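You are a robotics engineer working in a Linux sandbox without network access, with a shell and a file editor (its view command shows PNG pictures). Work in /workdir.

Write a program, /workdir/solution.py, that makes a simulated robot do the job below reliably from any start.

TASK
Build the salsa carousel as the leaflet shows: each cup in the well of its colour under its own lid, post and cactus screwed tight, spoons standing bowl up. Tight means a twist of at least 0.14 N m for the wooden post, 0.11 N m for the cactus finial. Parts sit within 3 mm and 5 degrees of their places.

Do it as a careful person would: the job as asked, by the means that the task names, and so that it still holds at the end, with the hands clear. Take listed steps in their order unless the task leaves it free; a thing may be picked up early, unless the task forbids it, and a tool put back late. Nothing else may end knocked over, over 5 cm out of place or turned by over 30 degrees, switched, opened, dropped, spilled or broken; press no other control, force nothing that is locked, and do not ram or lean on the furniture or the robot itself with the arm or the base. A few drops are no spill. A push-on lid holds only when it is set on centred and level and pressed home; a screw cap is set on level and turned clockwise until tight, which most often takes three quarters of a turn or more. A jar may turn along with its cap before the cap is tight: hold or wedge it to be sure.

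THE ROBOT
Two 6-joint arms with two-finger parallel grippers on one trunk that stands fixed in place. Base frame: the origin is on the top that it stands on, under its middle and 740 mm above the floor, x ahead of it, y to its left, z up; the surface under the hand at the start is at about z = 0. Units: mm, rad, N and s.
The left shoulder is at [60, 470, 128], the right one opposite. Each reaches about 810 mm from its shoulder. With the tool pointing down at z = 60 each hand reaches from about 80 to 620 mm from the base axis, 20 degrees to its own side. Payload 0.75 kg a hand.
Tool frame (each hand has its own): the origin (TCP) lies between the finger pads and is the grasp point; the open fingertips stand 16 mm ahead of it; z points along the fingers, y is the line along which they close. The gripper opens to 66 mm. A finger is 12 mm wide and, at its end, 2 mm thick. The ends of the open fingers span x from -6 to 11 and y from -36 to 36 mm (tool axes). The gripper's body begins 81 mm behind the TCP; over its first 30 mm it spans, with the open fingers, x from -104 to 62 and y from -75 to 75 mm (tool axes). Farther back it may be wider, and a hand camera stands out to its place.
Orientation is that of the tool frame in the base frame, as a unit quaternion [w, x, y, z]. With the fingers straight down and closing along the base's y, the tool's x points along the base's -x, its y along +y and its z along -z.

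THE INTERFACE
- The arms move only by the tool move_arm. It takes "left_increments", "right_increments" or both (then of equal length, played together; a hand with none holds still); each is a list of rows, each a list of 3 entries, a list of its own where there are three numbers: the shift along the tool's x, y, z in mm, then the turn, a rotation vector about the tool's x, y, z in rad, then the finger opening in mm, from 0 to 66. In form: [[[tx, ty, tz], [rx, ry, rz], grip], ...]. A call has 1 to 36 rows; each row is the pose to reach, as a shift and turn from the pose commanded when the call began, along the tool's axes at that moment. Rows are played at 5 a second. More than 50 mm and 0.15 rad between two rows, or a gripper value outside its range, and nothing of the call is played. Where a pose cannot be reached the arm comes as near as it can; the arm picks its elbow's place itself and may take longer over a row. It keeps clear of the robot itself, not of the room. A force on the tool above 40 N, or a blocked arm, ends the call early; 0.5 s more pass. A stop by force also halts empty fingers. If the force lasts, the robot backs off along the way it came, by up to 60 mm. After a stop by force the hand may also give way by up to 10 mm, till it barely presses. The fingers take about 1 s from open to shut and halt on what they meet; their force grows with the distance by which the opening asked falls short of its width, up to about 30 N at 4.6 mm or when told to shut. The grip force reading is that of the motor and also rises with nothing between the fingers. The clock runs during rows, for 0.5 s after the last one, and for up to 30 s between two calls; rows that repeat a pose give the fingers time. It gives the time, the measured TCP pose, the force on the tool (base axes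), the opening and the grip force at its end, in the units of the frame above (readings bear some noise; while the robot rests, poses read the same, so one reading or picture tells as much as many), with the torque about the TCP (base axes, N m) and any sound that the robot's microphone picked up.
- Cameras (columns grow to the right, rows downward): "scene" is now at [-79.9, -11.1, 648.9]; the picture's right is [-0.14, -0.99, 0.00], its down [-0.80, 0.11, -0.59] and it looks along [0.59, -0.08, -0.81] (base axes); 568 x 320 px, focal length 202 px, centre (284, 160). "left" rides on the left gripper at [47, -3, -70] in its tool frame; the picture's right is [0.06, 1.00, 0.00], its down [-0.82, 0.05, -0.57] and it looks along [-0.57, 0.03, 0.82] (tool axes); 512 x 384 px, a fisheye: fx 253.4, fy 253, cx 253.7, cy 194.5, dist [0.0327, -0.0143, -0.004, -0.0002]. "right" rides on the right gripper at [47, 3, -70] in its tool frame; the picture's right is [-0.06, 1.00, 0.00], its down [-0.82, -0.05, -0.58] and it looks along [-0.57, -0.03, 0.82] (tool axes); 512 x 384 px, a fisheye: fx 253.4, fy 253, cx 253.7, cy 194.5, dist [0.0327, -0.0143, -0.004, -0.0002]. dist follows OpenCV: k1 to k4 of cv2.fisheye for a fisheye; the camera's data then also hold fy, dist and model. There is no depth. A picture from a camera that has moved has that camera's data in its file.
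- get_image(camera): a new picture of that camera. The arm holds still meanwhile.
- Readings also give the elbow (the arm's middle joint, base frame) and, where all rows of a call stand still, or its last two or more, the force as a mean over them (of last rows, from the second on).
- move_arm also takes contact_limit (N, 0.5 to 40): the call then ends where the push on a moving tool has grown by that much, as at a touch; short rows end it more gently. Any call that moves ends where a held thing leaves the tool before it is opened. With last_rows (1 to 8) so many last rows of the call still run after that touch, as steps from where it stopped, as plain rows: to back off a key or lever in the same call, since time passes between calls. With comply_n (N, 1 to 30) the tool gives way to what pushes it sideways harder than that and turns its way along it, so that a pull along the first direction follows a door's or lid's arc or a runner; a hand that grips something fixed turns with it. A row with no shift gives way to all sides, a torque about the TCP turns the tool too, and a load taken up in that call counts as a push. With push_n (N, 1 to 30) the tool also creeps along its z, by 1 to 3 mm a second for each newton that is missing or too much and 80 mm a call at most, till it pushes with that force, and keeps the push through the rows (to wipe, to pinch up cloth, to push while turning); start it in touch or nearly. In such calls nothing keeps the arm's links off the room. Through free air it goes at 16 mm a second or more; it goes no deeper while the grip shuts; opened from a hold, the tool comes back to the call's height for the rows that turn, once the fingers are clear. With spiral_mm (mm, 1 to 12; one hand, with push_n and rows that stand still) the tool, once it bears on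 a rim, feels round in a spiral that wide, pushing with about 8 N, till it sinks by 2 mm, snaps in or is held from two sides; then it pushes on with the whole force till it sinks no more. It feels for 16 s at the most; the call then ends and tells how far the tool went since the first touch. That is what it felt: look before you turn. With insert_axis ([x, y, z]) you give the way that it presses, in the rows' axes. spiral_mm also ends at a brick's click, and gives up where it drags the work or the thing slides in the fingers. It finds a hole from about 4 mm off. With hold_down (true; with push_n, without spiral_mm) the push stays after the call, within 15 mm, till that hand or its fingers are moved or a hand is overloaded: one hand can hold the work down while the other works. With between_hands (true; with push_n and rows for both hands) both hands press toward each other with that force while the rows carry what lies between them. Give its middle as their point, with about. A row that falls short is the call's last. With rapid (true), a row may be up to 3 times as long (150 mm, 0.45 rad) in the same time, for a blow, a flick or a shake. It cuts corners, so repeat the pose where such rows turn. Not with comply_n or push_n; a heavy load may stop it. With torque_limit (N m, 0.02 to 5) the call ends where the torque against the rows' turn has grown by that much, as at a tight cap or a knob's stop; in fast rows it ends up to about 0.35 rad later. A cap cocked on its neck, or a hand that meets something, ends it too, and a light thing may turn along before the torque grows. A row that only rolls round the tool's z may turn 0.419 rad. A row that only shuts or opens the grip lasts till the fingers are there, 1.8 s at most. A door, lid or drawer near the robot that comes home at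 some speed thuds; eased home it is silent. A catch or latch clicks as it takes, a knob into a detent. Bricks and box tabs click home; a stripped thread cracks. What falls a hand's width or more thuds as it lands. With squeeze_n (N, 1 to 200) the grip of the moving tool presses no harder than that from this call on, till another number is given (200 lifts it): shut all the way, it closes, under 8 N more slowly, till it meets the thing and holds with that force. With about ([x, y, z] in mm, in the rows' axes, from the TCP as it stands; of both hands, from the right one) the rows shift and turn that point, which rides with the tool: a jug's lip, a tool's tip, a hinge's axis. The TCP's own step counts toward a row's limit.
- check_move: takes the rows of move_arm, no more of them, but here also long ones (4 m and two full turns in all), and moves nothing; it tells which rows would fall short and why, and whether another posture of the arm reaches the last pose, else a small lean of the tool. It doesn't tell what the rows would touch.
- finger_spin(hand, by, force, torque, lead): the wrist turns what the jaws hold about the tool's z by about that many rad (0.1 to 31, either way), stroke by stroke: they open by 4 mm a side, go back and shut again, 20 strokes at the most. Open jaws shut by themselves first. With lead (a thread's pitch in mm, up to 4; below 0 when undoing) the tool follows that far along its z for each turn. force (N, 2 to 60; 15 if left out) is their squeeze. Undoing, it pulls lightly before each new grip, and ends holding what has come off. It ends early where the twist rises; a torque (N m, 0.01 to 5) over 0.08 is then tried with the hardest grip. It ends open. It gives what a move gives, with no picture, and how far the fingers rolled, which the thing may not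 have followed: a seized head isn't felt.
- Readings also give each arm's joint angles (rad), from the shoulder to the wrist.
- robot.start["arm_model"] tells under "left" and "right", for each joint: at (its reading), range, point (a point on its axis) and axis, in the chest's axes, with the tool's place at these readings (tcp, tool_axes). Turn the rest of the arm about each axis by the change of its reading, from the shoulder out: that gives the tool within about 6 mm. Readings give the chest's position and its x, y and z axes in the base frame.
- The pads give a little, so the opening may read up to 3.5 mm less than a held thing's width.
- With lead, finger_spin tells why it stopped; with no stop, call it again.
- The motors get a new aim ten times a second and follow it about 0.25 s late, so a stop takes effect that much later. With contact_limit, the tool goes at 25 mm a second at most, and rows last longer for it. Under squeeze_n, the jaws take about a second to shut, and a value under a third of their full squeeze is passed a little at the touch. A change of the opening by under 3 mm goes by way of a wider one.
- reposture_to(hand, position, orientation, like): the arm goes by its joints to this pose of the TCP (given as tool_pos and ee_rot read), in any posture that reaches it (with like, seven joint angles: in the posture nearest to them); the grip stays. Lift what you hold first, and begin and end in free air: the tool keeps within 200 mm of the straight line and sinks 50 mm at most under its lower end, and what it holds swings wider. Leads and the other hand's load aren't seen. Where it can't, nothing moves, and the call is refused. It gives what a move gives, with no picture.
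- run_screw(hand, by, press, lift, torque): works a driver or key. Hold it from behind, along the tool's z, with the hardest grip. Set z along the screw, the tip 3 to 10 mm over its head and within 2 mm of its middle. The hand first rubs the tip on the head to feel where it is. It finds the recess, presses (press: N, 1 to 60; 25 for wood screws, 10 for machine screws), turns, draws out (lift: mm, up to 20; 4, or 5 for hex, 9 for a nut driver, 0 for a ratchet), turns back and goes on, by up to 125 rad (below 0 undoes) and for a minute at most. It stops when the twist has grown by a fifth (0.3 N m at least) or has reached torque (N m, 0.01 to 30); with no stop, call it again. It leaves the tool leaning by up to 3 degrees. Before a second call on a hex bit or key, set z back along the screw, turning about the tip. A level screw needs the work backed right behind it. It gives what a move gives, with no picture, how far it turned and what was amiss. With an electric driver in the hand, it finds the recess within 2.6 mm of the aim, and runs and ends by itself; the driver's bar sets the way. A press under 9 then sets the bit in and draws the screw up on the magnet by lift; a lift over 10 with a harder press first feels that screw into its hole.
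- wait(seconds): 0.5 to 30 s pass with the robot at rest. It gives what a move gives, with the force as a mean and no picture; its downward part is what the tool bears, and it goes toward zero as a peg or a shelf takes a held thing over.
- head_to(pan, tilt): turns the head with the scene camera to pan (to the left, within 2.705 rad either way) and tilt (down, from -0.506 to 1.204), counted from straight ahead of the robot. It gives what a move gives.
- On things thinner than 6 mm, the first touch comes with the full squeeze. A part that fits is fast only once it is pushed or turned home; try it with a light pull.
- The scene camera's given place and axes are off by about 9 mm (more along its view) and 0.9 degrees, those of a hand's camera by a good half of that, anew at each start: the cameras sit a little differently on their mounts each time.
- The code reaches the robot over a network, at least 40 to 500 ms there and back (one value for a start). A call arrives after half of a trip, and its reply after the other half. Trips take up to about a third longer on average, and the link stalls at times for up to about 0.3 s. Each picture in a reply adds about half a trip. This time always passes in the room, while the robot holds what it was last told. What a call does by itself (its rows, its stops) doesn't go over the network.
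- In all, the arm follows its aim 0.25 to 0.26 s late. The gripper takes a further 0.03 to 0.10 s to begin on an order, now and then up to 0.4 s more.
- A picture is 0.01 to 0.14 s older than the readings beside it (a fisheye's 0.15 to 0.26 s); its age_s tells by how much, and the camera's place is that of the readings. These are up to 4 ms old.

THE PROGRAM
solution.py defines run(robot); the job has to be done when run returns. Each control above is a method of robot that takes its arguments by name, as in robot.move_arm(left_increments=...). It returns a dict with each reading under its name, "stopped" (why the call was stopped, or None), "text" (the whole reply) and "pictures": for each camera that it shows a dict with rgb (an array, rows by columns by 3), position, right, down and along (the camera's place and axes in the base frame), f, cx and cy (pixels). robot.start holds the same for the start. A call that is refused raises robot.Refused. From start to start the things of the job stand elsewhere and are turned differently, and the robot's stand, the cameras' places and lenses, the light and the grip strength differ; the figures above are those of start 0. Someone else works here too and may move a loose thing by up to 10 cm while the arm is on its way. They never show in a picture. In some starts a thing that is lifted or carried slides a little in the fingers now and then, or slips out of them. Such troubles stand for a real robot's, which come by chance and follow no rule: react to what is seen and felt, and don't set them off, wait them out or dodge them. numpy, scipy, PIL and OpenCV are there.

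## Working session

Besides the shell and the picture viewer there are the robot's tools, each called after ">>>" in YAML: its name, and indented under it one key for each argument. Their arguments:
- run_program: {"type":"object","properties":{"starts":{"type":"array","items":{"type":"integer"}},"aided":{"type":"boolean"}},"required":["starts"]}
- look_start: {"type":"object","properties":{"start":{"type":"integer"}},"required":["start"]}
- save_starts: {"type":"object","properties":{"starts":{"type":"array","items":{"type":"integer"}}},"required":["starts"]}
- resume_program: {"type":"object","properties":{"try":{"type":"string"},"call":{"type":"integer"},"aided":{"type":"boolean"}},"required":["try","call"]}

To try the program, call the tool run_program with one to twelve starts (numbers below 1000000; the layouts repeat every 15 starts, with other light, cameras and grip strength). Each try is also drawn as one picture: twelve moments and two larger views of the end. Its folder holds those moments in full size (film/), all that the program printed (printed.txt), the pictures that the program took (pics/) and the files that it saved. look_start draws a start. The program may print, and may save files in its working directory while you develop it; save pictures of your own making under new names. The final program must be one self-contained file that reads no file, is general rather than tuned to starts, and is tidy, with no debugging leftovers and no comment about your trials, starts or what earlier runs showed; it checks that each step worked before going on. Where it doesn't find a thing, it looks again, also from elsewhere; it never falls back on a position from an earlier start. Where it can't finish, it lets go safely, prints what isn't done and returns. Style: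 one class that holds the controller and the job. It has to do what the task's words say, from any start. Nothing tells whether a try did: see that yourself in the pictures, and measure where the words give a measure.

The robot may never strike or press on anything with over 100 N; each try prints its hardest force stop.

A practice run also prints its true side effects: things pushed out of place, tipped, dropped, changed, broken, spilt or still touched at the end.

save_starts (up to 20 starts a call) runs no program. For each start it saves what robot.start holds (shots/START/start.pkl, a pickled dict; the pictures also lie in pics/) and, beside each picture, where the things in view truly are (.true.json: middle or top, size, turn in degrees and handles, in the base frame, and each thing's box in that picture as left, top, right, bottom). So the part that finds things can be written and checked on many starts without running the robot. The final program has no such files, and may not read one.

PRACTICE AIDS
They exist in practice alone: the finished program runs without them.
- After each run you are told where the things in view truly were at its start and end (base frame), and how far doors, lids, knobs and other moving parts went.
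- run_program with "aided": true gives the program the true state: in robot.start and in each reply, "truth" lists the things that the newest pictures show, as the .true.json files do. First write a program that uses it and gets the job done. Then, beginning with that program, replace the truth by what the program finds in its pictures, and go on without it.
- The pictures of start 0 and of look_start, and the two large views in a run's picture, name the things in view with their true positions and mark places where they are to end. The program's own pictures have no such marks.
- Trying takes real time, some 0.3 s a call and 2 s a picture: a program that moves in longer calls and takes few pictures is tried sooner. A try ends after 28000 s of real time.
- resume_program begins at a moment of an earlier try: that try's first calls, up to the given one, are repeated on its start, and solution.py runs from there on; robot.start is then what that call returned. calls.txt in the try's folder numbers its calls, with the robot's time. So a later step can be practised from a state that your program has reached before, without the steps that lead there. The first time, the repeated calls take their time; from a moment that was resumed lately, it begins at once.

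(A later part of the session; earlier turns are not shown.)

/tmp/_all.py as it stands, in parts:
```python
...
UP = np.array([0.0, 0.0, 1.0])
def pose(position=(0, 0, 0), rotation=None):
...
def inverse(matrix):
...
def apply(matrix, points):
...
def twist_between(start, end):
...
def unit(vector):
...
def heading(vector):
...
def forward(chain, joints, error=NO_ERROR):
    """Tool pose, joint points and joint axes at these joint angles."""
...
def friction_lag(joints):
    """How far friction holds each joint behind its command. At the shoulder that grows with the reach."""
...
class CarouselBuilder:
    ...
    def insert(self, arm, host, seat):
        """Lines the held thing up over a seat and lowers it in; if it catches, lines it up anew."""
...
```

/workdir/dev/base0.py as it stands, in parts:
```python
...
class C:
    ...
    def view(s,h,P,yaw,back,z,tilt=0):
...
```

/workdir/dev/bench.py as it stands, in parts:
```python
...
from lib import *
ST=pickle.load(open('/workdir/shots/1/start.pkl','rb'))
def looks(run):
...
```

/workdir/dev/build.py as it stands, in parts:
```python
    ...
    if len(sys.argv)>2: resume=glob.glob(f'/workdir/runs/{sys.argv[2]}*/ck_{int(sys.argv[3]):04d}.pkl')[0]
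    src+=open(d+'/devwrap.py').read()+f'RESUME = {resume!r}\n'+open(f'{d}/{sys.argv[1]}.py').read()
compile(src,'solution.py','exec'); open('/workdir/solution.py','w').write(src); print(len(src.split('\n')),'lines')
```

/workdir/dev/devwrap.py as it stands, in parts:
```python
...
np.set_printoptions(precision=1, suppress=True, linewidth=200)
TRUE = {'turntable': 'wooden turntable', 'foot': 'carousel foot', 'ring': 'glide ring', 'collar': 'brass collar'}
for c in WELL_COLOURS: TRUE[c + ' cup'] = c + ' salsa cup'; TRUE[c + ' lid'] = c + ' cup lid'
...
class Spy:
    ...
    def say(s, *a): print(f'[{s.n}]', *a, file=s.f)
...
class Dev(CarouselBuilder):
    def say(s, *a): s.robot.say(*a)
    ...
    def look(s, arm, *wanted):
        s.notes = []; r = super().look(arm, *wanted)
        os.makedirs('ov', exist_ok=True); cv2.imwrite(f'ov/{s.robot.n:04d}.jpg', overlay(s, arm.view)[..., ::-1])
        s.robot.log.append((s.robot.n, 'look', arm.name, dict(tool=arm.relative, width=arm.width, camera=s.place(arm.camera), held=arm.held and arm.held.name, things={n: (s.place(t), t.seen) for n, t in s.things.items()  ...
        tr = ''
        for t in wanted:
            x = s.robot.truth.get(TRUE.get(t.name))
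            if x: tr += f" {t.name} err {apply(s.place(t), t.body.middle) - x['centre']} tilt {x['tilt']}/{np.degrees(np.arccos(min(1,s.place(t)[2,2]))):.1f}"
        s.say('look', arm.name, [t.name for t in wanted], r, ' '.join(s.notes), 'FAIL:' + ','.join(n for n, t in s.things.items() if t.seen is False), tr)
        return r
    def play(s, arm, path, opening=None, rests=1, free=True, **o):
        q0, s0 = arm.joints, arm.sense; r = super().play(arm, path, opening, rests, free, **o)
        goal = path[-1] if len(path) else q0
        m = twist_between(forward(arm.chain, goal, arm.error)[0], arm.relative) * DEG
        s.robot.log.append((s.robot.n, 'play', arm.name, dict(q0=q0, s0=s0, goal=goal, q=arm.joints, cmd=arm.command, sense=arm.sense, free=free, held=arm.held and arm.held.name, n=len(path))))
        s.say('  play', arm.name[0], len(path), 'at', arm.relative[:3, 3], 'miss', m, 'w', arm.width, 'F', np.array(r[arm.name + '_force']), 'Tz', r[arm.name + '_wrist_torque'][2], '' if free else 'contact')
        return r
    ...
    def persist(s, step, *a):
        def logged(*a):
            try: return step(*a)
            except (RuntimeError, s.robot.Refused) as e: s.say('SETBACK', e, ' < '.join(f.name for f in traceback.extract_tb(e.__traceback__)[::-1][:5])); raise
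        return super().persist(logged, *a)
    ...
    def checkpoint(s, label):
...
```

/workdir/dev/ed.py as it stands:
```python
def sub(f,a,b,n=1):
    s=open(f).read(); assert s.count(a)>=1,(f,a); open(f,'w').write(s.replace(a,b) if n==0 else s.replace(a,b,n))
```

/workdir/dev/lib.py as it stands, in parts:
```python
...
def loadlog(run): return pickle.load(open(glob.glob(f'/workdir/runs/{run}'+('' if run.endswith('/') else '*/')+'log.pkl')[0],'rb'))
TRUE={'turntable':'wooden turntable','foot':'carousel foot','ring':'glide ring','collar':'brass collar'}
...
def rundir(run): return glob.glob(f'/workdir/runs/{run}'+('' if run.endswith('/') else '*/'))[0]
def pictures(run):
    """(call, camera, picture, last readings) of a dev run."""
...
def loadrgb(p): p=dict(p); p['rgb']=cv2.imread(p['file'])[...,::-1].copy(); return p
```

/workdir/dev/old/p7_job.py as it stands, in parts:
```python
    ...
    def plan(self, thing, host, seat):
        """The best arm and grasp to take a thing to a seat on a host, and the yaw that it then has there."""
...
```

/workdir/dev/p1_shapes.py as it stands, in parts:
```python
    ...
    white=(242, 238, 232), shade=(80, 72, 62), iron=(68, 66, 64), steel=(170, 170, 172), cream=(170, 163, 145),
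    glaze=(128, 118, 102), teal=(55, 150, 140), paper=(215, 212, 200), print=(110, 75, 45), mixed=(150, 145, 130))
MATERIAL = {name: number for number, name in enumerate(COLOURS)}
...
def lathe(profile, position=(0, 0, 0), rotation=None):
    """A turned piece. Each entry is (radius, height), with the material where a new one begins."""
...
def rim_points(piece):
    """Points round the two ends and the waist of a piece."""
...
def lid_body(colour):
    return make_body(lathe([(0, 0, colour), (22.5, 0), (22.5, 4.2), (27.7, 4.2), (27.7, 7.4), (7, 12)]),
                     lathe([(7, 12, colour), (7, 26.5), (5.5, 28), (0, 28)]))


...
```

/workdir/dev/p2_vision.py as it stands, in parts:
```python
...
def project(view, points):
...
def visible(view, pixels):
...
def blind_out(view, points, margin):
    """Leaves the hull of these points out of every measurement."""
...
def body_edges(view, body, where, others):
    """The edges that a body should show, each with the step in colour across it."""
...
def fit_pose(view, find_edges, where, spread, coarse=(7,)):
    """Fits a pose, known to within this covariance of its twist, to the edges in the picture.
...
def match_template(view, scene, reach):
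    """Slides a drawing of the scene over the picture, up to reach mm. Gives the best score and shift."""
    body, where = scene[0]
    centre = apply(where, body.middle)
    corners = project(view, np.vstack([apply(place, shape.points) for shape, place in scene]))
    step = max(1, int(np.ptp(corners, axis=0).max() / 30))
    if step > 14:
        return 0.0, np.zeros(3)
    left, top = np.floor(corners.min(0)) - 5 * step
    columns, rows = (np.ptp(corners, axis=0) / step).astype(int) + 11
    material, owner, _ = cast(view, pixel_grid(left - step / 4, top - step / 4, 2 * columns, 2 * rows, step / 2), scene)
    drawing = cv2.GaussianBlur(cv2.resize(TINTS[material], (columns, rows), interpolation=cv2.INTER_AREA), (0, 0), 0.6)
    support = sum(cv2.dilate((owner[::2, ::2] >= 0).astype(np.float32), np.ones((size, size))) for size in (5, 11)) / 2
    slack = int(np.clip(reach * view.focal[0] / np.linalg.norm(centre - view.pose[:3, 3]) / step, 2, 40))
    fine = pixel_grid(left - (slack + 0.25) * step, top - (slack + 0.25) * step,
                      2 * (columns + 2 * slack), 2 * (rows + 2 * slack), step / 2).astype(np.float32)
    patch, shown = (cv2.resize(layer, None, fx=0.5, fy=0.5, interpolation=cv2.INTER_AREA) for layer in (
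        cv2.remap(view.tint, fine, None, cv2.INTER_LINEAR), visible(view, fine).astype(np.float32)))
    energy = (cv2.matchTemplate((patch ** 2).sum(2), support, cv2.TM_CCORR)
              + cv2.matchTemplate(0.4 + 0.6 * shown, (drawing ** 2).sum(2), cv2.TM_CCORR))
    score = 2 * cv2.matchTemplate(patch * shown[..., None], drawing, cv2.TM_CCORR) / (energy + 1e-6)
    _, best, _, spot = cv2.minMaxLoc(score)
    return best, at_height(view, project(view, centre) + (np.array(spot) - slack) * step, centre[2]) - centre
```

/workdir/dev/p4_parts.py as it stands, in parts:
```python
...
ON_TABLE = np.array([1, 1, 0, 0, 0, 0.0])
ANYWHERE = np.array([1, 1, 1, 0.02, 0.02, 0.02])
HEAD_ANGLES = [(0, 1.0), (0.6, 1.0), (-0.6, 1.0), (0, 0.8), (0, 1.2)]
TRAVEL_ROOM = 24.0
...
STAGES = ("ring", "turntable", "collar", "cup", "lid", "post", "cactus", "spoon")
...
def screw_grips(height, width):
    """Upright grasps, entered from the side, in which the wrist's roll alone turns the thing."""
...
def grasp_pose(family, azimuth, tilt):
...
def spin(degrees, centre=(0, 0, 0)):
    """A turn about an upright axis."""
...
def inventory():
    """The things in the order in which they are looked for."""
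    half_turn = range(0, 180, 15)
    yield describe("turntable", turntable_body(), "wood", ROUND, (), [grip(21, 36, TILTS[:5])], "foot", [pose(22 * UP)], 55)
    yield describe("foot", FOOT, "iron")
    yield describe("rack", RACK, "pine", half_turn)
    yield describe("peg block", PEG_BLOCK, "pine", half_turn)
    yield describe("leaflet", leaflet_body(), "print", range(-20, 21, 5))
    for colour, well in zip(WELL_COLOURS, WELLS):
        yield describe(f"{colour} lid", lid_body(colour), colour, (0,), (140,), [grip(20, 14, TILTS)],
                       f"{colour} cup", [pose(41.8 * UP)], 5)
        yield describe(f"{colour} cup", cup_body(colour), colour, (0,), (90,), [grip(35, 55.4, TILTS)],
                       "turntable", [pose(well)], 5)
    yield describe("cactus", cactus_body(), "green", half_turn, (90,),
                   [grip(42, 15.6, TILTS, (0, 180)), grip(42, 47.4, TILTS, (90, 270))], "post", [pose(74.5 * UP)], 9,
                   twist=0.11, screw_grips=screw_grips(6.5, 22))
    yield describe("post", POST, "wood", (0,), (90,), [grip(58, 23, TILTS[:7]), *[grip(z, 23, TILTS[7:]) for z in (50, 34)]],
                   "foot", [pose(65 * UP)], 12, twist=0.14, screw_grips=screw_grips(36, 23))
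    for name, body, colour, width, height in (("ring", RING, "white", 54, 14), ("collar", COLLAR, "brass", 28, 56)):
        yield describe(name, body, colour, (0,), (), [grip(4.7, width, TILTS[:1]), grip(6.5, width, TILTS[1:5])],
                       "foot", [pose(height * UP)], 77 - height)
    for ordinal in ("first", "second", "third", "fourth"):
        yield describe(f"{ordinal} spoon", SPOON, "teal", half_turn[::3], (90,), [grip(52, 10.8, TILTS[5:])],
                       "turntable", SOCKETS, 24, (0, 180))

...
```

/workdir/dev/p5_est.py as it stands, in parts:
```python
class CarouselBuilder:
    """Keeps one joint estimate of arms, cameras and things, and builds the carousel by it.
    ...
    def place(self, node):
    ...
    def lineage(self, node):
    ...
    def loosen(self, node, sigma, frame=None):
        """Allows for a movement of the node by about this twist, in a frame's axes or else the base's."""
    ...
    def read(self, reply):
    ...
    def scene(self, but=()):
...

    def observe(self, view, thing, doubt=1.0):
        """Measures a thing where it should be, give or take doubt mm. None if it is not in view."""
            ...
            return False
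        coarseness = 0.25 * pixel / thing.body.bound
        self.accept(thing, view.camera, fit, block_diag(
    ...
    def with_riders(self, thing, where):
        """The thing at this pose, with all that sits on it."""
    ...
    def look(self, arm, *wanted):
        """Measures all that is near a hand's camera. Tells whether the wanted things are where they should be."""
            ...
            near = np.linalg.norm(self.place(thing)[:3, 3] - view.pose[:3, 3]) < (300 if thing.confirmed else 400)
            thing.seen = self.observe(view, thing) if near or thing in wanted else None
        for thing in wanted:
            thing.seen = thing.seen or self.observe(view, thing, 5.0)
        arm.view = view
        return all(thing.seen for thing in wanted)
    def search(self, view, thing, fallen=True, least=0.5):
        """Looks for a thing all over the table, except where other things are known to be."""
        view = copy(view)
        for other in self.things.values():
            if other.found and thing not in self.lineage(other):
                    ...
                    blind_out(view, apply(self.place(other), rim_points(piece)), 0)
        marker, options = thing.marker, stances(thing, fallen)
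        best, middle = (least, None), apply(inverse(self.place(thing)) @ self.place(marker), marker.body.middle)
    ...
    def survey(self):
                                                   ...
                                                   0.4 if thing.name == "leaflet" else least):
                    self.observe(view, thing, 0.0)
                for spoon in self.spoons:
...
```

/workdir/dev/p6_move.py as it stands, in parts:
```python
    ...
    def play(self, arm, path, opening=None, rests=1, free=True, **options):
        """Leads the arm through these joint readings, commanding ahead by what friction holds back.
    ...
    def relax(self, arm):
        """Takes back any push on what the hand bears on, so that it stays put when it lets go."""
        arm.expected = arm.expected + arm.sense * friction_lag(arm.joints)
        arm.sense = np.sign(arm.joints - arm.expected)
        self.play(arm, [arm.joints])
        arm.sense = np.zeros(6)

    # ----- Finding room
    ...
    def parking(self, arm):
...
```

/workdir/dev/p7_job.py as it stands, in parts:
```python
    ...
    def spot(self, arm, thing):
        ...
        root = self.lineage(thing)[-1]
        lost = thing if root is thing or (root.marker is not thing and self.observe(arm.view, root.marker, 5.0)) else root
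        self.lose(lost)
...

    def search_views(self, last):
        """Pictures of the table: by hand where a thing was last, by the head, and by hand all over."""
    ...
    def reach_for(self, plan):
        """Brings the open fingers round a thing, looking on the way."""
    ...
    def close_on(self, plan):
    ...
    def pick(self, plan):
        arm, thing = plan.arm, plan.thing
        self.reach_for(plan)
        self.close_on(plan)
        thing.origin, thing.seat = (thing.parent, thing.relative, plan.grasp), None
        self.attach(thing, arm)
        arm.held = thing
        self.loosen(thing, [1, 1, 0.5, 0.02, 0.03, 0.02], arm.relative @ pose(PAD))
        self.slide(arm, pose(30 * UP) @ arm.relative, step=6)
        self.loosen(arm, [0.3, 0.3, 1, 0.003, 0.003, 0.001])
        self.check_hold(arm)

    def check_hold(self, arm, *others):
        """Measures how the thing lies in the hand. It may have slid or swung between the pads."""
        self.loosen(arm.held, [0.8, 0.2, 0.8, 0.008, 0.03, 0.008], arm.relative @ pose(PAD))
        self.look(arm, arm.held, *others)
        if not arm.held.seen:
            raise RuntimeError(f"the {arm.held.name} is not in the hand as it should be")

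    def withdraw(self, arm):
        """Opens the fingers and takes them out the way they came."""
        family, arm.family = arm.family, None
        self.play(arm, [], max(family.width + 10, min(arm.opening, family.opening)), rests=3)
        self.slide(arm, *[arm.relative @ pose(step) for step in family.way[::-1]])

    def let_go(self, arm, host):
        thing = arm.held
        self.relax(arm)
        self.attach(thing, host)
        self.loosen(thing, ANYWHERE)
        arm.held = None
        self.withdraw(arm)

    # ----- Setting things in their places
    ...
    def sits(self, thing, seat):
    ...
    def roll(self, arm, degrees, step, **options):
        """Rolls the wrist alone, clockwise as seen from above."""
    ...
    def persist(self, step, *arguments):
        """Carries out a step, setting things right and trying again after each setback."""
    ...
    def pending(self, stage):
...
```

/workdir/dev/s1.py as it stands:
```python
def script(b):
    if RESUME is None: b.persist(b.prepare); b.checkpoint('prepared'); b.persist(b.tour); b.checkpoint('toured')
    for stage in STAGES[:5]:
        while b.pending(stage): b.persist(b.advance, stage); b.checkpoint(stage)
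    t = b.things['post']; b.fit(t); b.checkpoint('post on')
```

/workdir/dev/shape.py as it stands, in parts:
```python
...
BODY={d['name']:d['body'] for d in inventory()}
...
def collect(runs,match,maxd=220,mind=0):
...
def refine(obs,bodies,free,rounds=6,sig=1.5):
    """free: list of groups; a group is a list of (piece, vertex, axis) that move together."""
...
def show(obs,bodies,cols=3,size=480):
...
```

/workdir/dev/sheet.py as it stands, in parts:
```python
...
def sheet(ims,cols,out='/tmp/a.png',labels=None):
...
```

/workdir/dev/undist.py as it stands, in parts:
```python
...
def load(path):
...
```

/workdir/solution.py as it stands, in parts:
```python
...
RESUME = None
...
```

```bash
cd /workdir/dev; cat shape.py; python3 - <<'E'
from lib import *
for run in ('010_start19/',):
    L=loadlog(run)
    for e in L[::-1]:
        if e[1]=='get_image':
            t=e[3]['truth']; t=t['things'] if isinstance(t,dict) else t
            for x in t: print({k:v for k,v in x.items() if k not in('box',)})
            break
E
```

```text
"""Refines the outline of a body's turned pieces over logged looks."""
from lib import *
def looks(run):
    P={n:p for n,c,p,l in pictures(run)}
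    return [(e[0],P[e[0]],e[3]) for e in loadlog(run) if e[1]=='look' and e[0] in P]
BODY={d['name']:d['body'] for d in inventory()}
def mkview(p,d):
    v=make_view(loadrgb(p)); v.pose=d['camera']
    for hull in FINGER_HULLS:
        for f in on_fingers(hull,d['width']): blind_out(v,apply(d['tool'],f),3)
    develop(v); return v
def collect(runs,match,maxd=220,mind=0):
    out=[]
    for run in runs:
        for n,p,d in looks(run):
            v=None
            for name,(w,seen) in d['things'].items():
                dist=np.linalg.norm(apply(w,BODY[name].middle)-d['camera'][:3,3])
                if match in name and seen and mind<dist<maxd:
                    v=v or mkview(p,d); out.append(SimpleNamespace(run=run,n=n,name=name,view=v,pose=w,first=w,held=d['held']==name,dist=dist,others=[(BODY[k],x[0]) for k,x in d['things'].items() if k!=name]))
    return out
def refine(obs,bodies,free,rounds=6,sig=1.5):
    """free: list of groups; a group is a list of (piece, vertex, axis) that move together."""
    theta=np.zeros(len(free))
    for it in range(rounds):
        H=np.eye(len(free))/sig**2; g=-theta/sig**2; keep=[]; sh=[]
        for o in obs:
            body=bodies(o.name); e=body_edges(o.view,body,o.pose,o.others)
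            if len(e.points)<20: continue
            px,J=pixel_jacobian(o.view,apply(o.pose,e.points),o.pose[:3,3]); J=np.einsum('na,nak->nk',e.normals,J)
            reach=4 if it<3 else 2.5
            off,st=seek_edges(o.view,px,e,reach); sc=reach/3
            w=np.clip(st/3-1,0,1)/(1+(off/sc)**2)/4; o.share=np.mean((st>4.5)&(abs(off)<1.2)); sh.append(o.share)
            K=np.zeros((len(px),len(free)))
            for pi,piece in enumerate(body.pieces):
                if piece.outline is None: continue
                loc=apply(inverse(piece.pose),e.points); rz=np.c_[np.hypot(loc[:,0],loc[:,1]),loc[:,2]]; out=unit(loc*[1,1,0]); Rm=(o.pose@piece.pose)[:3,:3]
                dirs=[(J[:,:3]*(out@Rm.T)).sum(1),J[:,:3]@Rm[:,2]]; done=np.zeros(len(px),bool)
                for k,(a,b) in enumerate(zip(piece.outline[:-1],piece.outline[1:])):
                    t=np.clip((rz-a)@(b-a)/((b-a)@(b-a)),0,1); on=(np.linalg.norm(a+t[:,None]*(b-a)-rz,axis=1)<1e-3)&~done; done|=on
                    for f,grp in enumerate(free):
                        for (p_,v_,ax) in grp:
                            if p_==pi and v_ in(k,k+1): K[on,f]+=(dirs[ax]*(t if v_==k+1 else 1-t))[on]
            pr=np.diag(1/np.array([1.5,1.5,1.0,.03,.03,.03] if o.held else [1.,1.,.6,.008,.008,.03])**2)
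            A=J.T@(J*w[:,None])+pr; B=J.T@(K*w[:,None]); a=J.T@(w*off)-pr@twist_between(o.first,o.pose)
            H+=K.T@(K*w[:,None])-B.T@np.linalg.solve(A,B); g+=K.T@(w*off)-B.T@np.linalg.solve(A,a); keep.append((o,A,B,a))
        step=np.linalg.solve(H,g) if it else 0*g; theta+=step
        for o,A,B,a in keep: o.pose=twisted(o.pose,np.linalg.solve(A,a-B@step))
        for body in {id(bodies(o.name)):bodies(o.name) for o in obs}.values():
            for f,grp in enumerate(free):
                for p_,v_,ax in grp: body.pieces[p_].outline[v_,ax]+=step[f]
            for piece in body.pieces:
                if piece.outline is not None: piece.half=abs(piece.outline).max(0)[[0,0,1]]
        print(it,'share',round(np.mean(sh),3),theta)
    print('sigma',np.sqrt(np.linalg.inv(H).diagonal()))
    for piece in body.pieces:
        if piece.outline is not None: print([(round(float(r),2),round(float(z+piece.pose[2,3]),2)) for r,z in piece.outline])
    print([(o.n,round(o.dist),round(o.share,2),round(np.linalg.norm((o.pose-o.first)[:3,3]),1)) for o in obs if hasattr(o,'share')])
def show(obs,bodies,cols=3,size=480):
    ims=[]
    for o in obs:
        body=bodies(o.name); e=body_edges(o.view,body,o.pose,o.others); px=project(o.view,apply(o.pose,e.points)); al=project(o.view,apply(o.pose,body.points))
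        c=(al.min(0)+al.max(0))/2; z=size/(np.ptp(al,axis=0).max()*1.2); M=np.array([[z,0,size/2-z*c[0]],[0,z,size/2-z*c[1]]])
        im=cv2.warpAffine(np.clip(o.view.rgb,0,255).astype(np.uint8),M,(size,size),flags=cv2.INTER_CUBIC)
        for u in px: cv2.circle(im,tuple(((M@np.r_[u,1])*16).astype(int).tolist()),14,(255,0,255),-1,cv2.LINE_AA,4)
        ims.append(im)
    sheet(ims,cols,labels=[f'{o.run}:{o.n}' for o in obs])
{'name': 'carousel foot', 'centre': [395.0, 84.0, 39.0], 'size': [140.0, 140.0, 77.0], 'yaw': -173.0, 'tilt': 0, 'foot_top_z': [0.0, 77.0]}
{'name': 'glide ring', 'centre': [395.0, 84.0, 18.0], 'size': [54.0, 54.0, 8.0], 'yaw': -110.0, 'tilt': 0, 'foot_top_z': [14.0, 22.0]}
{'name': 'brass collar', 'centre': [395.0, 84.0, 60.0], 'size': [28.0, 28.0, 8.0], 'yaw': 107.0, 'tilt': 0, 'foot_top_z': [56.0, 64.0]}
{'name': 'wooden turntable', 'centre': [395.0, 84.0, 39.0], 'size': [210.0, 210.0, 34.0], 'yaw': 174.0, 'tilt': 0, 'foot_top_z': [22.0, 56.0]}
{'name': 'red salsa cup', 'centre': [352.0, 136.0, 55.0], 'size': [56.0, 55.0, 46.0], 'yaw': 21.0, 'tilt': 0, 'foot_top_z': [32.0, 78.0]}
{'name': 'red cup lid', 'centre': [352.0, 136.0, 86.0], 'size': [56.0, 56.0, 28.0], 'yaw': 142.0, 'tilt': 0, 'foot_top_z': [72.0, 100.0]}
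{'name': 'yellow salsa cup', 'centre': [343.0, 43.0, 55.0], 'size': [56.0, 55.0, 46.0], 'yaw': -132.0, 'tilt': 0, 'foot_top_z': [32.0, 78.0]}
{'name': 'yellow cup lid', 'centre': [343.0, 44.0, 86.0], 'size': [56.0, 56.0, 28.0], 'yaw': -21.0, 'tilt': 0, 'foot_top_z': [72.0, 100.0]}
{'name': 'blue salsa cup', 'centre': [438.0, 32.0, 55.0], 'size': [56.0, 55.0, 46.0], 'yaw': 30.0, 'tilt': 0, 'foot_top_z': [32.0, 78.0]}
{'name': 'blue cup lid', 'centre': [439.0, 32.0, 86.0], 'size': [56.0, 56.0, 28.0], 'yaw': -147.0, 'tilt': 0, 'foot_top_z': [72.0, 100.0]}
{'name': 'green salsa cup', 'centre': [446.0, 126.0, 55.0], 'size': [56.0, 55.0, 46.0], 'yaw': 127.0, 'tilt': 0, 'foot_top_z': [32.0, 78.0]}
{'name': 'green cup lid', 'centre': [445.0, 126.0, 86.0], 'size': [56.0, 56.0, 28.0], 'yaw': -179.0, 'tilt': 0, 'foot_top_z': [72.0, 100.0]}
{'name': 'salsa spoon', 'centre': [375.0, -179.0, 66.0], 'size': [23.0, 11.0, 117.0], 'yaw': -82.0, 'tilt': 0, 'foot_top_z': [8.0, 125.0]}
{'name': 'salsa spoon', 'centre': [382.0, -229.0, 66.0], 'size': [23.0, 11.0, 117.0], 'yaw': -82.0, 'tilt': 0, 'foot_top_z': [8.0, 125.0]}
{'name': 'salsa spoon', 'centre': [389.0, -278.0, 66.0], 'size': [23.0, 11.0, 117.0], 'yaw': -82.0, 'tilt': 0, 'foot_top_z': [8.0, 125.0]}
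{'name': 'salsa spoon', 'centre': [396.0, -328.0, 66.0], 'size': [23.0, 11.0, 117.0], 'yaw': -82.0, 'tilt': 0, 'foot_top_z': [8.0, 125.0]}
```

```bash
cd /workdir/dev; python3 - <<'E'
from ed import sub
sub('p1_shapes.py','(22.5, 4.2), (27.7, 4.2), (27.7, 7.4), (7, 12)]','(22.5, 6), (27.7, 6), (27.7, 9), (7, 13)]')
sub('p1_shapes.py','lathe([(7, 12, colour)','lathe([(7, 13, colour)')
sub('p4_parts.py','pose(41.8 * UP)','pose(40 * UP)')
E
cat > /tmp/r1.py <<'E'
import sys; sys.path.insert(0,'/workdir/dev')
from shape import *
obs=[o for o in collect(['010_start19/','010_start1/','010_start17/'],'lid',260) if o.pose[2,2]>.9 and o.pose[2,3]<3 and not o.held][::2]
print(len(obs))
refine(obs,lambda n:BODY[n],[[(0,3,0),(0,4,0)],[(0,2,1),(0,3,1)],[(0,4,1)],[(0,1,0),(0,2,0)],[(1,0,0),(1,1,0)],[(1,2,1),(1,3,1),(1,1,1)]])
obs.sort(key=lambda o:-abs(unit(o.view.pose[:3,3]-o.pose[:3,3])[:2]).sum()+o.dist/400)
show(obs[:8],lambda n:BODY[n],4,380)
E
python3 /tmp/r1.py | cut -c1-400
```

```text
70
0 share 0.736 [0. 0. 0. 0. 0. 0.]
1 share 0.932 [ 0.09 -0.44 -1.22 -0.07 -0.   -0.69]
2 share 0.946 [ 0.11 -0.47 -1.32 -0.55  0.01 -0.71]
3 share 0.959 [ 0.11 -0.48 -1.29 -0.94  0.02 -0.67]
4 share 0.96 [ 0.11 -0.53 -1.3  -1.37  0.01 -0.68]
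5 share 0.964 [ 0.11 -0.57 -1.31 -1.8   0.01 -0.7 ]
sigma [0.06 0.19 0.18 0.48 0.21 0.21]
[(0.0, 0.0), (20.7, 0.0), (20.7, 5.43), (27.81, 5.43), (27.81, 7.69), (7.0, 13.0)]
[(7.01, 13.0), (7.01, 25.8), (5.5, 27.3), (0.0, 27.3)]
[(20, 225, np.float64(1.0), np.float64(1.4)), (28, 221, np.float64(1.0), np.float64(1.6)), (128, 186, np.float64(1.0), np.float64(0.1)), (138, 221, np.float64(1.0), np.float64(0.2)), (140, 205, np.float64(1.0), np.float64(0.3)), (144, 194, np.float64(1.0), np.float64(0.3)), (147, 239, np.float64(0.83), np.float64(0.5)), (162, 143, np.float64(1.0), np.float64(0.2)), (168, 181, np.float64(0.7), np.f
```

View /tmp/a.png

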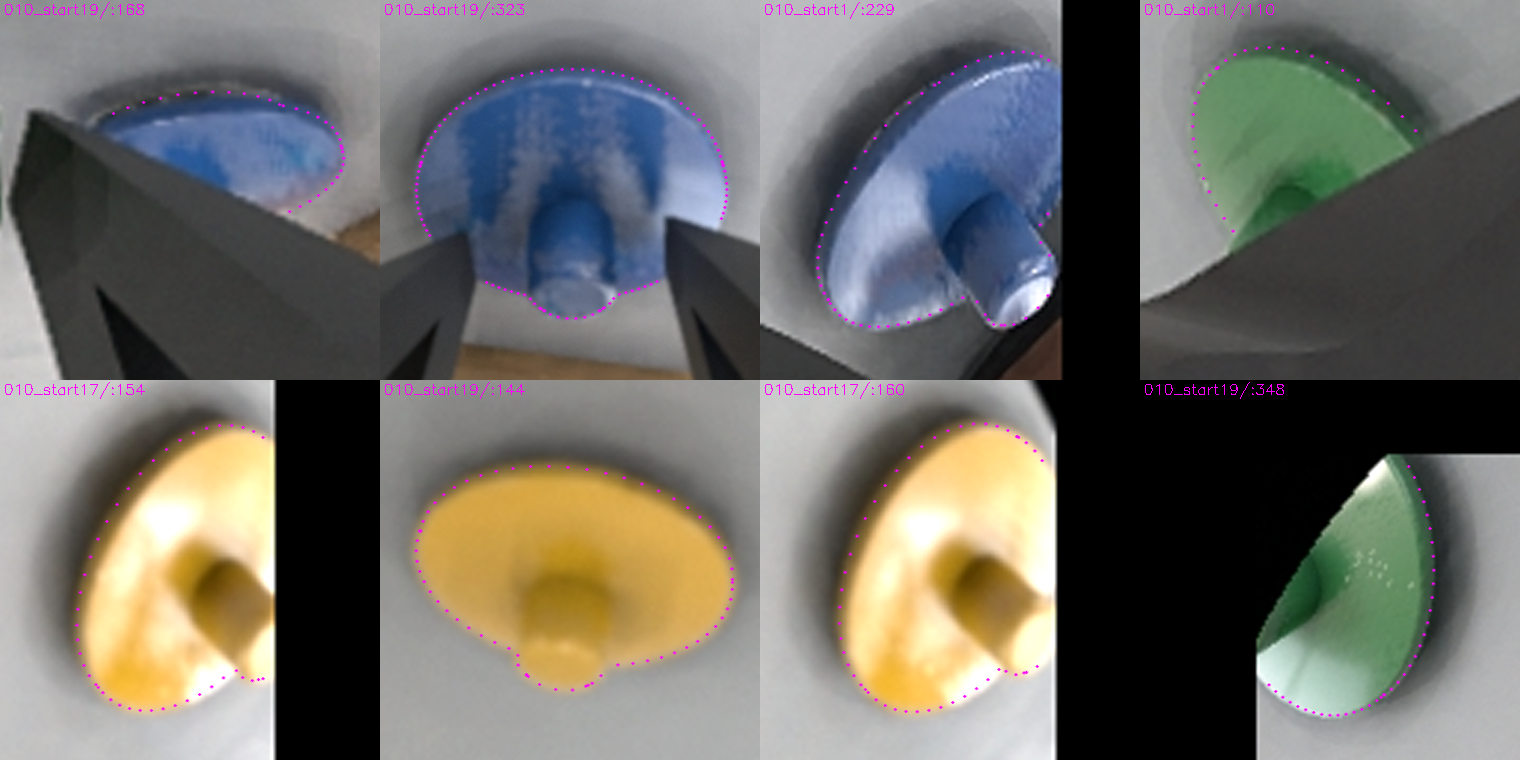

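```bash
cd /workdir/dev; python3 - <<'E'
from ed import sub
sub('p1_shapes.py','(22.5, 6), (27.7, 6), (27.7, 9), (7, 13)]','(22.5, 6), (27.8, 6), (27.8, 8.3), (7, 13)]')
from lib import *
P={n:p for n,c,p,l in pictures('010_start1/')}
Q={n:p for n,c,p,l in pictures('010_start19/')}
print([n for n in P if 255<n<330],[n for n in Q if n>416])
ims=[cv2.resize(loadrgb(P[n])['rgb'][20:260,120:400],None,fx=2,fy=2,interpolation=cv2.INTER_CUBIC) for n in (261,)]
ims+=[cv2.resize(loadrgb(P[259])['rgb'],None,fx=1.1,fy=1.1)]
ims+=[cv2.resize(cv2.imread(rundir('010_start19/')+f'ov/{n:04d}.jpg')[...,::-1][:480,110:670],None,fx=1,fy=1) for n in [n for n in Q if n>416][-4:]]
sheet(ims,3)
E
```

```text
[259, 261, 264, 266, 268, 271, 273, 275, 277, 279, 281, 283, 285, 287, 289, 292, 295, 298, 301, 303, 305, 307, 310, 313, 315, 318, 320, 323, 326, 328] [418, 420, 422, 425, 427, 429, 437]
```

View /tmp/a.png

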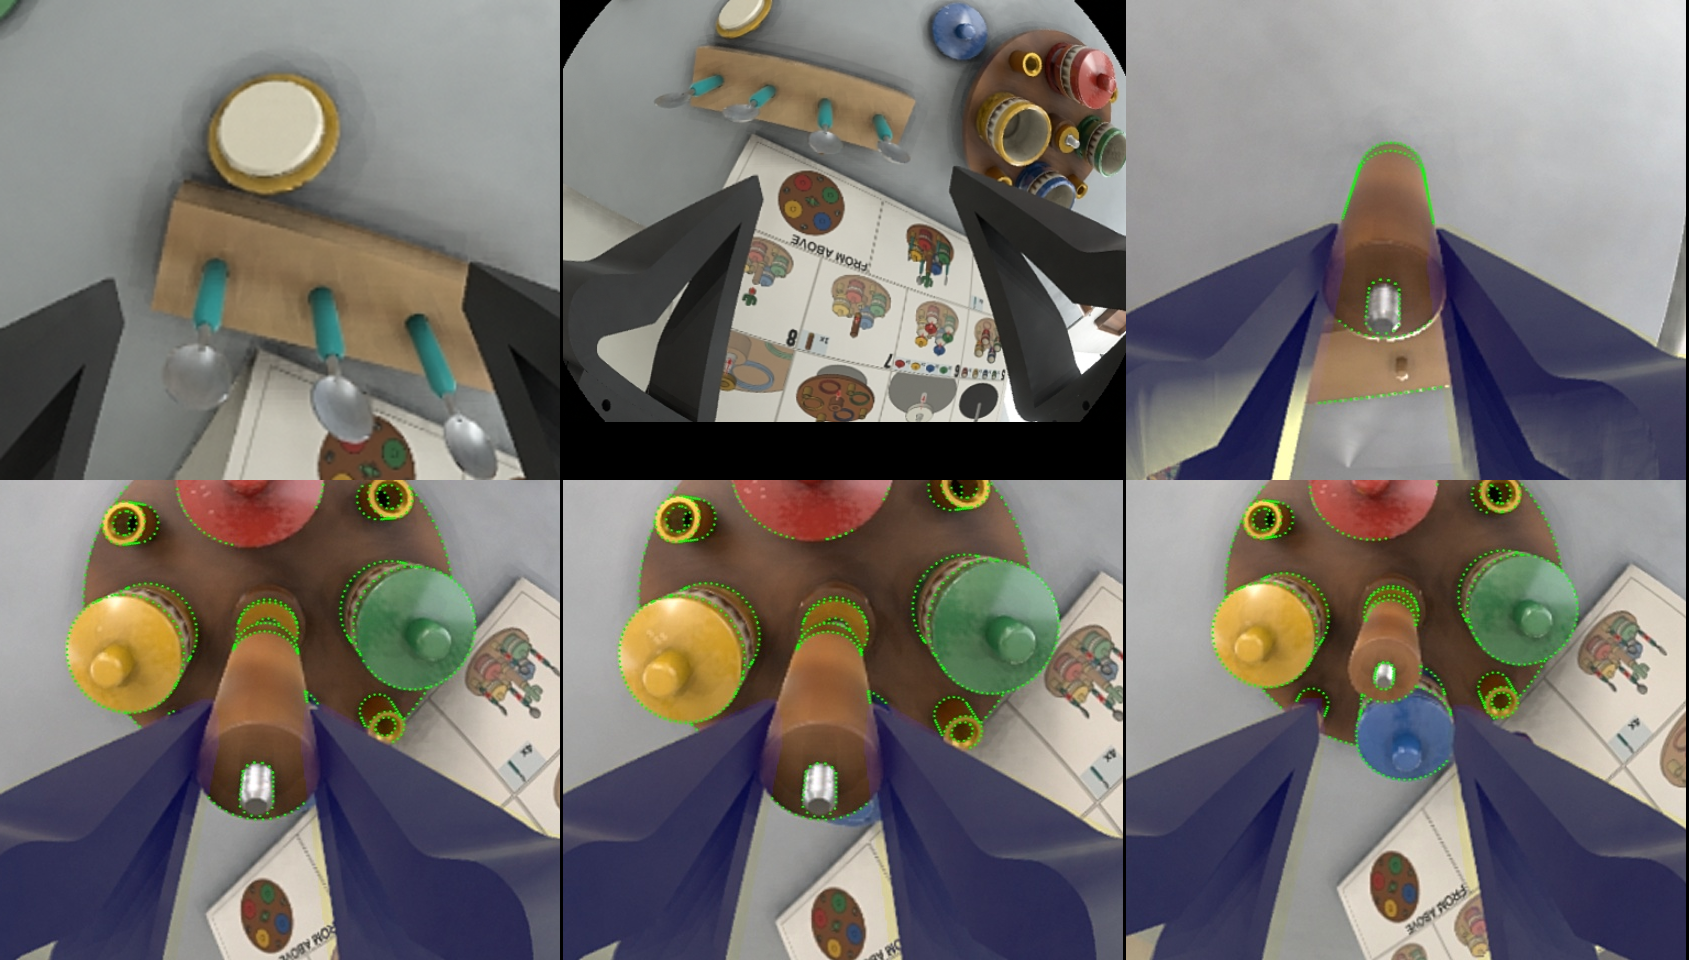

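```bash
cd /workdir/dev; python3 - <<'E'
from ed import sub
sub('p1_shapes.py','lathe([(0, 0, colour), (22.5, 0), (22.5, 6), (27.8, 6)','lathe([(0, 0, "ivory"), (21, 0), (22.8, 6, colour), (27.8, 6)')
sub('p1_shapes.py','''print=(110, 75, 45), mixed=(150, 145, 130))''','''print=(110, 75, 45), ivory=(222, 215, 194),
    mixed=(150, 145, 130))''')
sub('p6_move.py','''        arm.expected = arm.expected + arm.sense * friction_lag(arm.joints)
        arm.sense = np.sign(arm.joints - arm.expected)
        self.play(arm, [arm.joints])
        arm.sense = np.zeros(6)
''','''        sense, arm.sense = arm.sense, np.sign(arm.joints - arm.expected)
        self.play(arm, np.linspace(arm.expected, arm.joints, 3)[1:])
        arm.sense = sense
''')
sub('p2_vision.py','''    energy = (cv2.matchTemplate((patch ** 2).sum(2), support, cv2.TM_CCORR)''','''    energy = (cv2.matchTemplate((patch ** 2).sum(2) * shown, support, cv2.TM_CCORR)''')
s=open('p5_est.py').read()
a=s.index('    def observe('); b=s.index('        coarseness =')
s=s[:a]+'''    def masked(self, view, thing):
        """The view without the other things."""
        view = copy(view)
        for other in self.things.values():
            if other.found and thing not in self.lineage(other):
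                for piece in other.body.pieces:
                    blind_out(view, apply(self.place(other), rim_points(piece)), 0)
        return view

    def observe(self, view, thing, doubts=(1.0,)):
        """Measures a thing where it should be, give or take the doubts in mm. None if it is not in view."""
        view.pose, where = self.place(view.camera), self.place(thing)
        sight = apply(where, thing.body.middle) - view.pose[:3, 3]
        pixel, along = np.linalg.norm(sight) / view.focal[0], np.outer(unit(sight), unit(sight))
        if visible(view, project(view, apply(where, thing.body.points))).mean() < 0.2:
            return None
        others, fit = self.scene(but=[thing]), None
        for doubt in doubts:
            spread = self.spread(thing, view.camera) + np.diag(np.repeat([doubt, 0.02 * doubt], 3)) ** 2
            blur = np.sqrt(np.linalg.eigvalsh((np.eye(3) - along) @ spread[:3, :3] @ (np.eye(3) - along))[-1])
            guesses = [(where, spread)]
            if blur > 4 * pixel and unit(sight)[2] < -0.4 and thing.parent is None:
                score, shift = match_template(self.masked(view, thing), self.with_riders(thing, where), 3 * blur)
                known = block_diag((4 * pixel) ** 2 * (np.eye(3) + 15 * along), np.eye(3))
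                if score > 0.3:
                    guesses.insert(0, (pose(shift) @ where, np.linalg.inv(np.linalg.inv(spread) + np.linalg.inv(known))))
            for guess in guesses:
                if fit is None or fit.share < 0.78:
                    trial = fit_pose(view, lambda at: body_edges(view, thing.body, at, others), *guess)
                    fit = trial if fit is None or trial.share > fit.share + 0.08 else fit
            if fit.share > 0.78:
                break
        if fit.information is None:
            return None
        if fit.share < 0.5:
            return False
'''+s[b:]
a=s.index('            thing.seen = self.observe(view, thing) if near'); b=s.index('        arm.view = view')
s=s[:a]+'''            thing.seen = self.observe(view, thing, (1, 5)) if thing in wanted else self.observe(view, thing) if near else None
'''+s[b:]
a=s.index('        view = copy(view)\n        for other in self.things.values():',s.index('def search')); b=s.index('        marker, options = thing.marker')
s=s[:a]+'        view = self.masked(view, thing)\n'+s[b:]
s=s.replace('self.observe(view, thing, 0.0)','self.observe(view, thing, [0])')
open('p5_est.py','w').write(s)
sub('p7_job.py','self.observe(arm.view, root.marker, 5.0)','self.observe(arm.view, root.marker, [5])')
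sub('p7_job.py','''        self.loosen(thing, ANYWHERE)
''','''        self.loosen(thing, [1, 1, 2.5, 0.02, 0.02, 0.02])
''')
sub('p4_parts.py','ANYWHERE = np.array([1, 1, 1, 0.02, 0.02, 0.02])\n','')
sub('p7_job.py','''        self.reach_for(plan)
        raise NotImplementedError
''','''        self.reach_for(plan)
        arm = plan.arm
        start = arm.joints[5]
        if len(thing.yaws) > 1:
            self.roll(arm, np.degrees(heading((inverse(self.place(thing)) @ arm.relative)[:3, 0])) % 180, 20)
        for _ in range(12):
            self.close_on(plan)
            before = arm.joints[5]
            for _ in range(6):
                left = 180 - np.degrees(abs(arm.joints[5] - start))
                reply = self.roll(arm, min(max(left, 1), 30), 6, free=False, torque_limit=thing.twist + 0.04)
                if reply["stopped"] or left < 30:
                    break
            if reply["stopped"]:
                for _ in range(8):
                    self.play(arm, [], rests=3, free=False)
                    again = self.roll(arm, 2, 1, free=False, rests=2)
                    if abs(again[f"{arm.name}_wrist_torque"][2]) > 0.33:
                        break
                self.roll(arm, -3, 3, free=False)
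            thing.relative = thing.relative @ spin(-np.degrees(abs(arm.joints[5] - before)))
            self.loosen(thing, [0.2, 0.2, 1, 0.005, 0.005, 0.1])
            self.play(arm, [], 62, rests=4)
            self.look(arm, thing)
            self.sits(thing, thing.seat)
            if reply["stopped"]:
                thing.tight = True
                break
            self.roll(arm, -180, 20)
        self.withdraw(arm)
''')
sub('devwrap.py',"'' if free else 'contact')","'' if free else 'contact', 'j5', round(np.degrees(arm.joints[5]), 1), round(np.degrees(arm.command[5]), 1))")
sub('devwrap.py',"            if x: tr +=","            if x: tr +=",1)
sub('devwrap.py',"'collar': 'brass collar'}","'collar': 'brass collar', 'post': 'wooden post', 'cactus': 'cactus finial'}")
sub('devwrap.py',"        s.say('look', arm.name,","        tr += ' yaws ' + str([s.robot.truth.get(TRUE[n], {}).get('yaw') for n in ('foot', 'turntable', 'post', 'cactus')])\n        s.say('look', arm.name,")
sub('devwrap.py',"""            try: return step(*a)
            except (RuntimeError, s.robot.Refused) as e: s.say('SETBACK', e,""","""            if s.setbacks >= 4: raise KeyError('dev: enough setbacks')
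            try: return step(*a)
            except (RuntimeError, s.robot.Refused) as e: s.say('SETBACK', e,""")
open('s2.py','w').write('''def script(b):
    if RESUME is None: b.persist(b.prepare); b.checkpoint('prepared'); b.persist(b.tour); b.checkpoint('toured')
    for stage in STAGES:
        while b.pending(stage): b.persist(b.advance, stage); b.checkpoint(stage)
''')
from lib import *
ST=pickle.load(open('/workdir/shots/1/start.pkl','rb')); b=CarouselBuilder(SimpleNamespace(start=ST))
for arm in b.arms:
    q=b.parking(arm); a=forward(arm.chain,q)[0]; q2=q+np.radians(10)*np.eye(6)[5]*np.sign(arm.chain.axes[5,2]); print(twist_between(a,forward(arm.chain,q2)[0]),arm.chain.limits[5])
print(np.degrees(heading(grasp_pose(screw_grips(6,22)[0],30,0)[:3,0]))%180)
E
python3 build.py s2 010_start19 437; python3 t_survey.py 20
```

```text
[ 0.   -0.02 -0.   -0.    0.   -0.17] [-3.05  3.05]
[-0.   -0.02  0.   -0.    0.   -0.17] [-3.05  3.05]
30.0
1803 lines
20 18.1 tuble/5 fooot/8 raack peock lelet@511,68 yelid/5 yecup/5 bllid/9 blcup/10 grlid/6 grcup/6 relid/11 recup/7 catus@217,574 poostL@438,328 riing/9 colar/8
```

>>> resume_program:
  try: "010_start19"
  call: 437
  aided: true

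```text
start 19: the program ran to its end; ended at 1710 s after 269 calls; force stops 0; side effects: none; picture: runs/011_start19/film.png
truly, at the start (base frame, mm): carousel foot middle [409.0, 6.0, 39.0], turned -170.0 degrees; glide ring middle [267.0, 403.0, 4.0], turned -63.0 degrees; brass collar middle [312.0, 262.0, 4.0], turned -152.0 degrees; wooden turntable middle [124.0, 206.0, 17.0], turned -108.0 degrees; red salsa cup middle [204.0, -430.0, 23.0], turned 175.0 degrees; red cup lid middle [247.0, -106.0, 14.0], turned 117.0 degrees; yellow salsa cup middle [228.0, 6.0, 23.0], turned -141.0 degrees; yellow cup lid middle [322.0, -495.0, 14.0], turned -77.0 degrees; blue salsa cup middle [480.0, -382.0, 23.0], turned 23.0 degrees; blue cup lid middle [290.0, -254.0, 14.0], turned -171.0 degrees; green salsa cup middle [187.0, -214.0, 23.0], turned -169.0 degrees; green cup lid middle [119.0, -80.0, 14.0], turned 79.0 degrees; salsa spoon middle [375.0, -179.0, 66.0], turned -82.0 degrees; salsa spoon middle [382.0, -229.0, 66.0], turned -82.0 degrees; salsa spoon middle [389.0, -278.0, 66.0], turned -82.0 degrees; salsa spoon middle [396.0, -328.0, 66.0], turned -82.0 degrees
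truly, at the end (base frame, mm): brass collar middle [392.0, 85.0, 60.0], turned 104.0 degrees; wooden turntable middle [392.0, 85.0, 39.0], turned 171.0 degrees; red salsa cup middle [352.0, 139.0, 55.0], turned 18.0 degrees; red cup lid middle [352.0, 138.0, 86.0], turned 138.0 degrees; yellow salsa cup middle [338.0, 47.0, 55.0], turned -136.0 degrees; yellow cup lid middle [338.0, 48.0, 86.0], turned -25.0 degrees; blue salsa cup middle [431.0, 30.0, 55.0], turned 26.0 degrees; blue cup lid middle [432.0, 29.0, 86.0], turned -151.0 degrees; green salsa cup middle [445.0, 124.0, 55.0], turned 123.0 degrees; green cup lid middle [445.0, 125.0, 86.0], turned 175.0 degrees; salsa spoon middle [375.0, -179.0, 66.0], turned -82.0 degrees; salsa spoon middle [382.0, -229.0, 66.0], turned -82.0 degrees; salsa spoon middle [389.0, -278.0, 66.0], turned -82.0 degrees; salsa spoon middle [396.0, -328.0, 66.0], turned -82.0 degrees; wooden post middle [392.0, 85.0, 107.0], turned -174.0 degrees; cactus finial middle [392.0, 85.0, 174.0], turned 83.0 degrees
Setback: the fingers did not close on the cactus.
Setback: the fingers did not close on the cactus.
Setback: the fingers did not close on the cactus.
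Setback: the cactus is not where it was.
cript(b)
         ~~~~~~^^^
  File "solution.py", line 1802, in script
    while b.pending(stage): b.persist(b.advance, stage); b.checkpoint(stage)
                            ~~~~~~~~~^^^^^^^^^^^^^^^^^^
  File "solution.py", line 1774, in persist
    return super().persist(logged, *a)
           ~~~~~~~~~~~~~~~^^^^^^^^^^^^
  File "solution.py", line 1672, in persist
    return step(*arguments)
  File "solution.py", line 1771, in logged
    if s.setbacks >= 4: raise KeyError('dev: enough setbacks')
                        ^^^^^^^^^^^^^^^^^^^^^^^^^^^^^^^^^^^^^^
KeyError: 'dev: enough setbacks'
```

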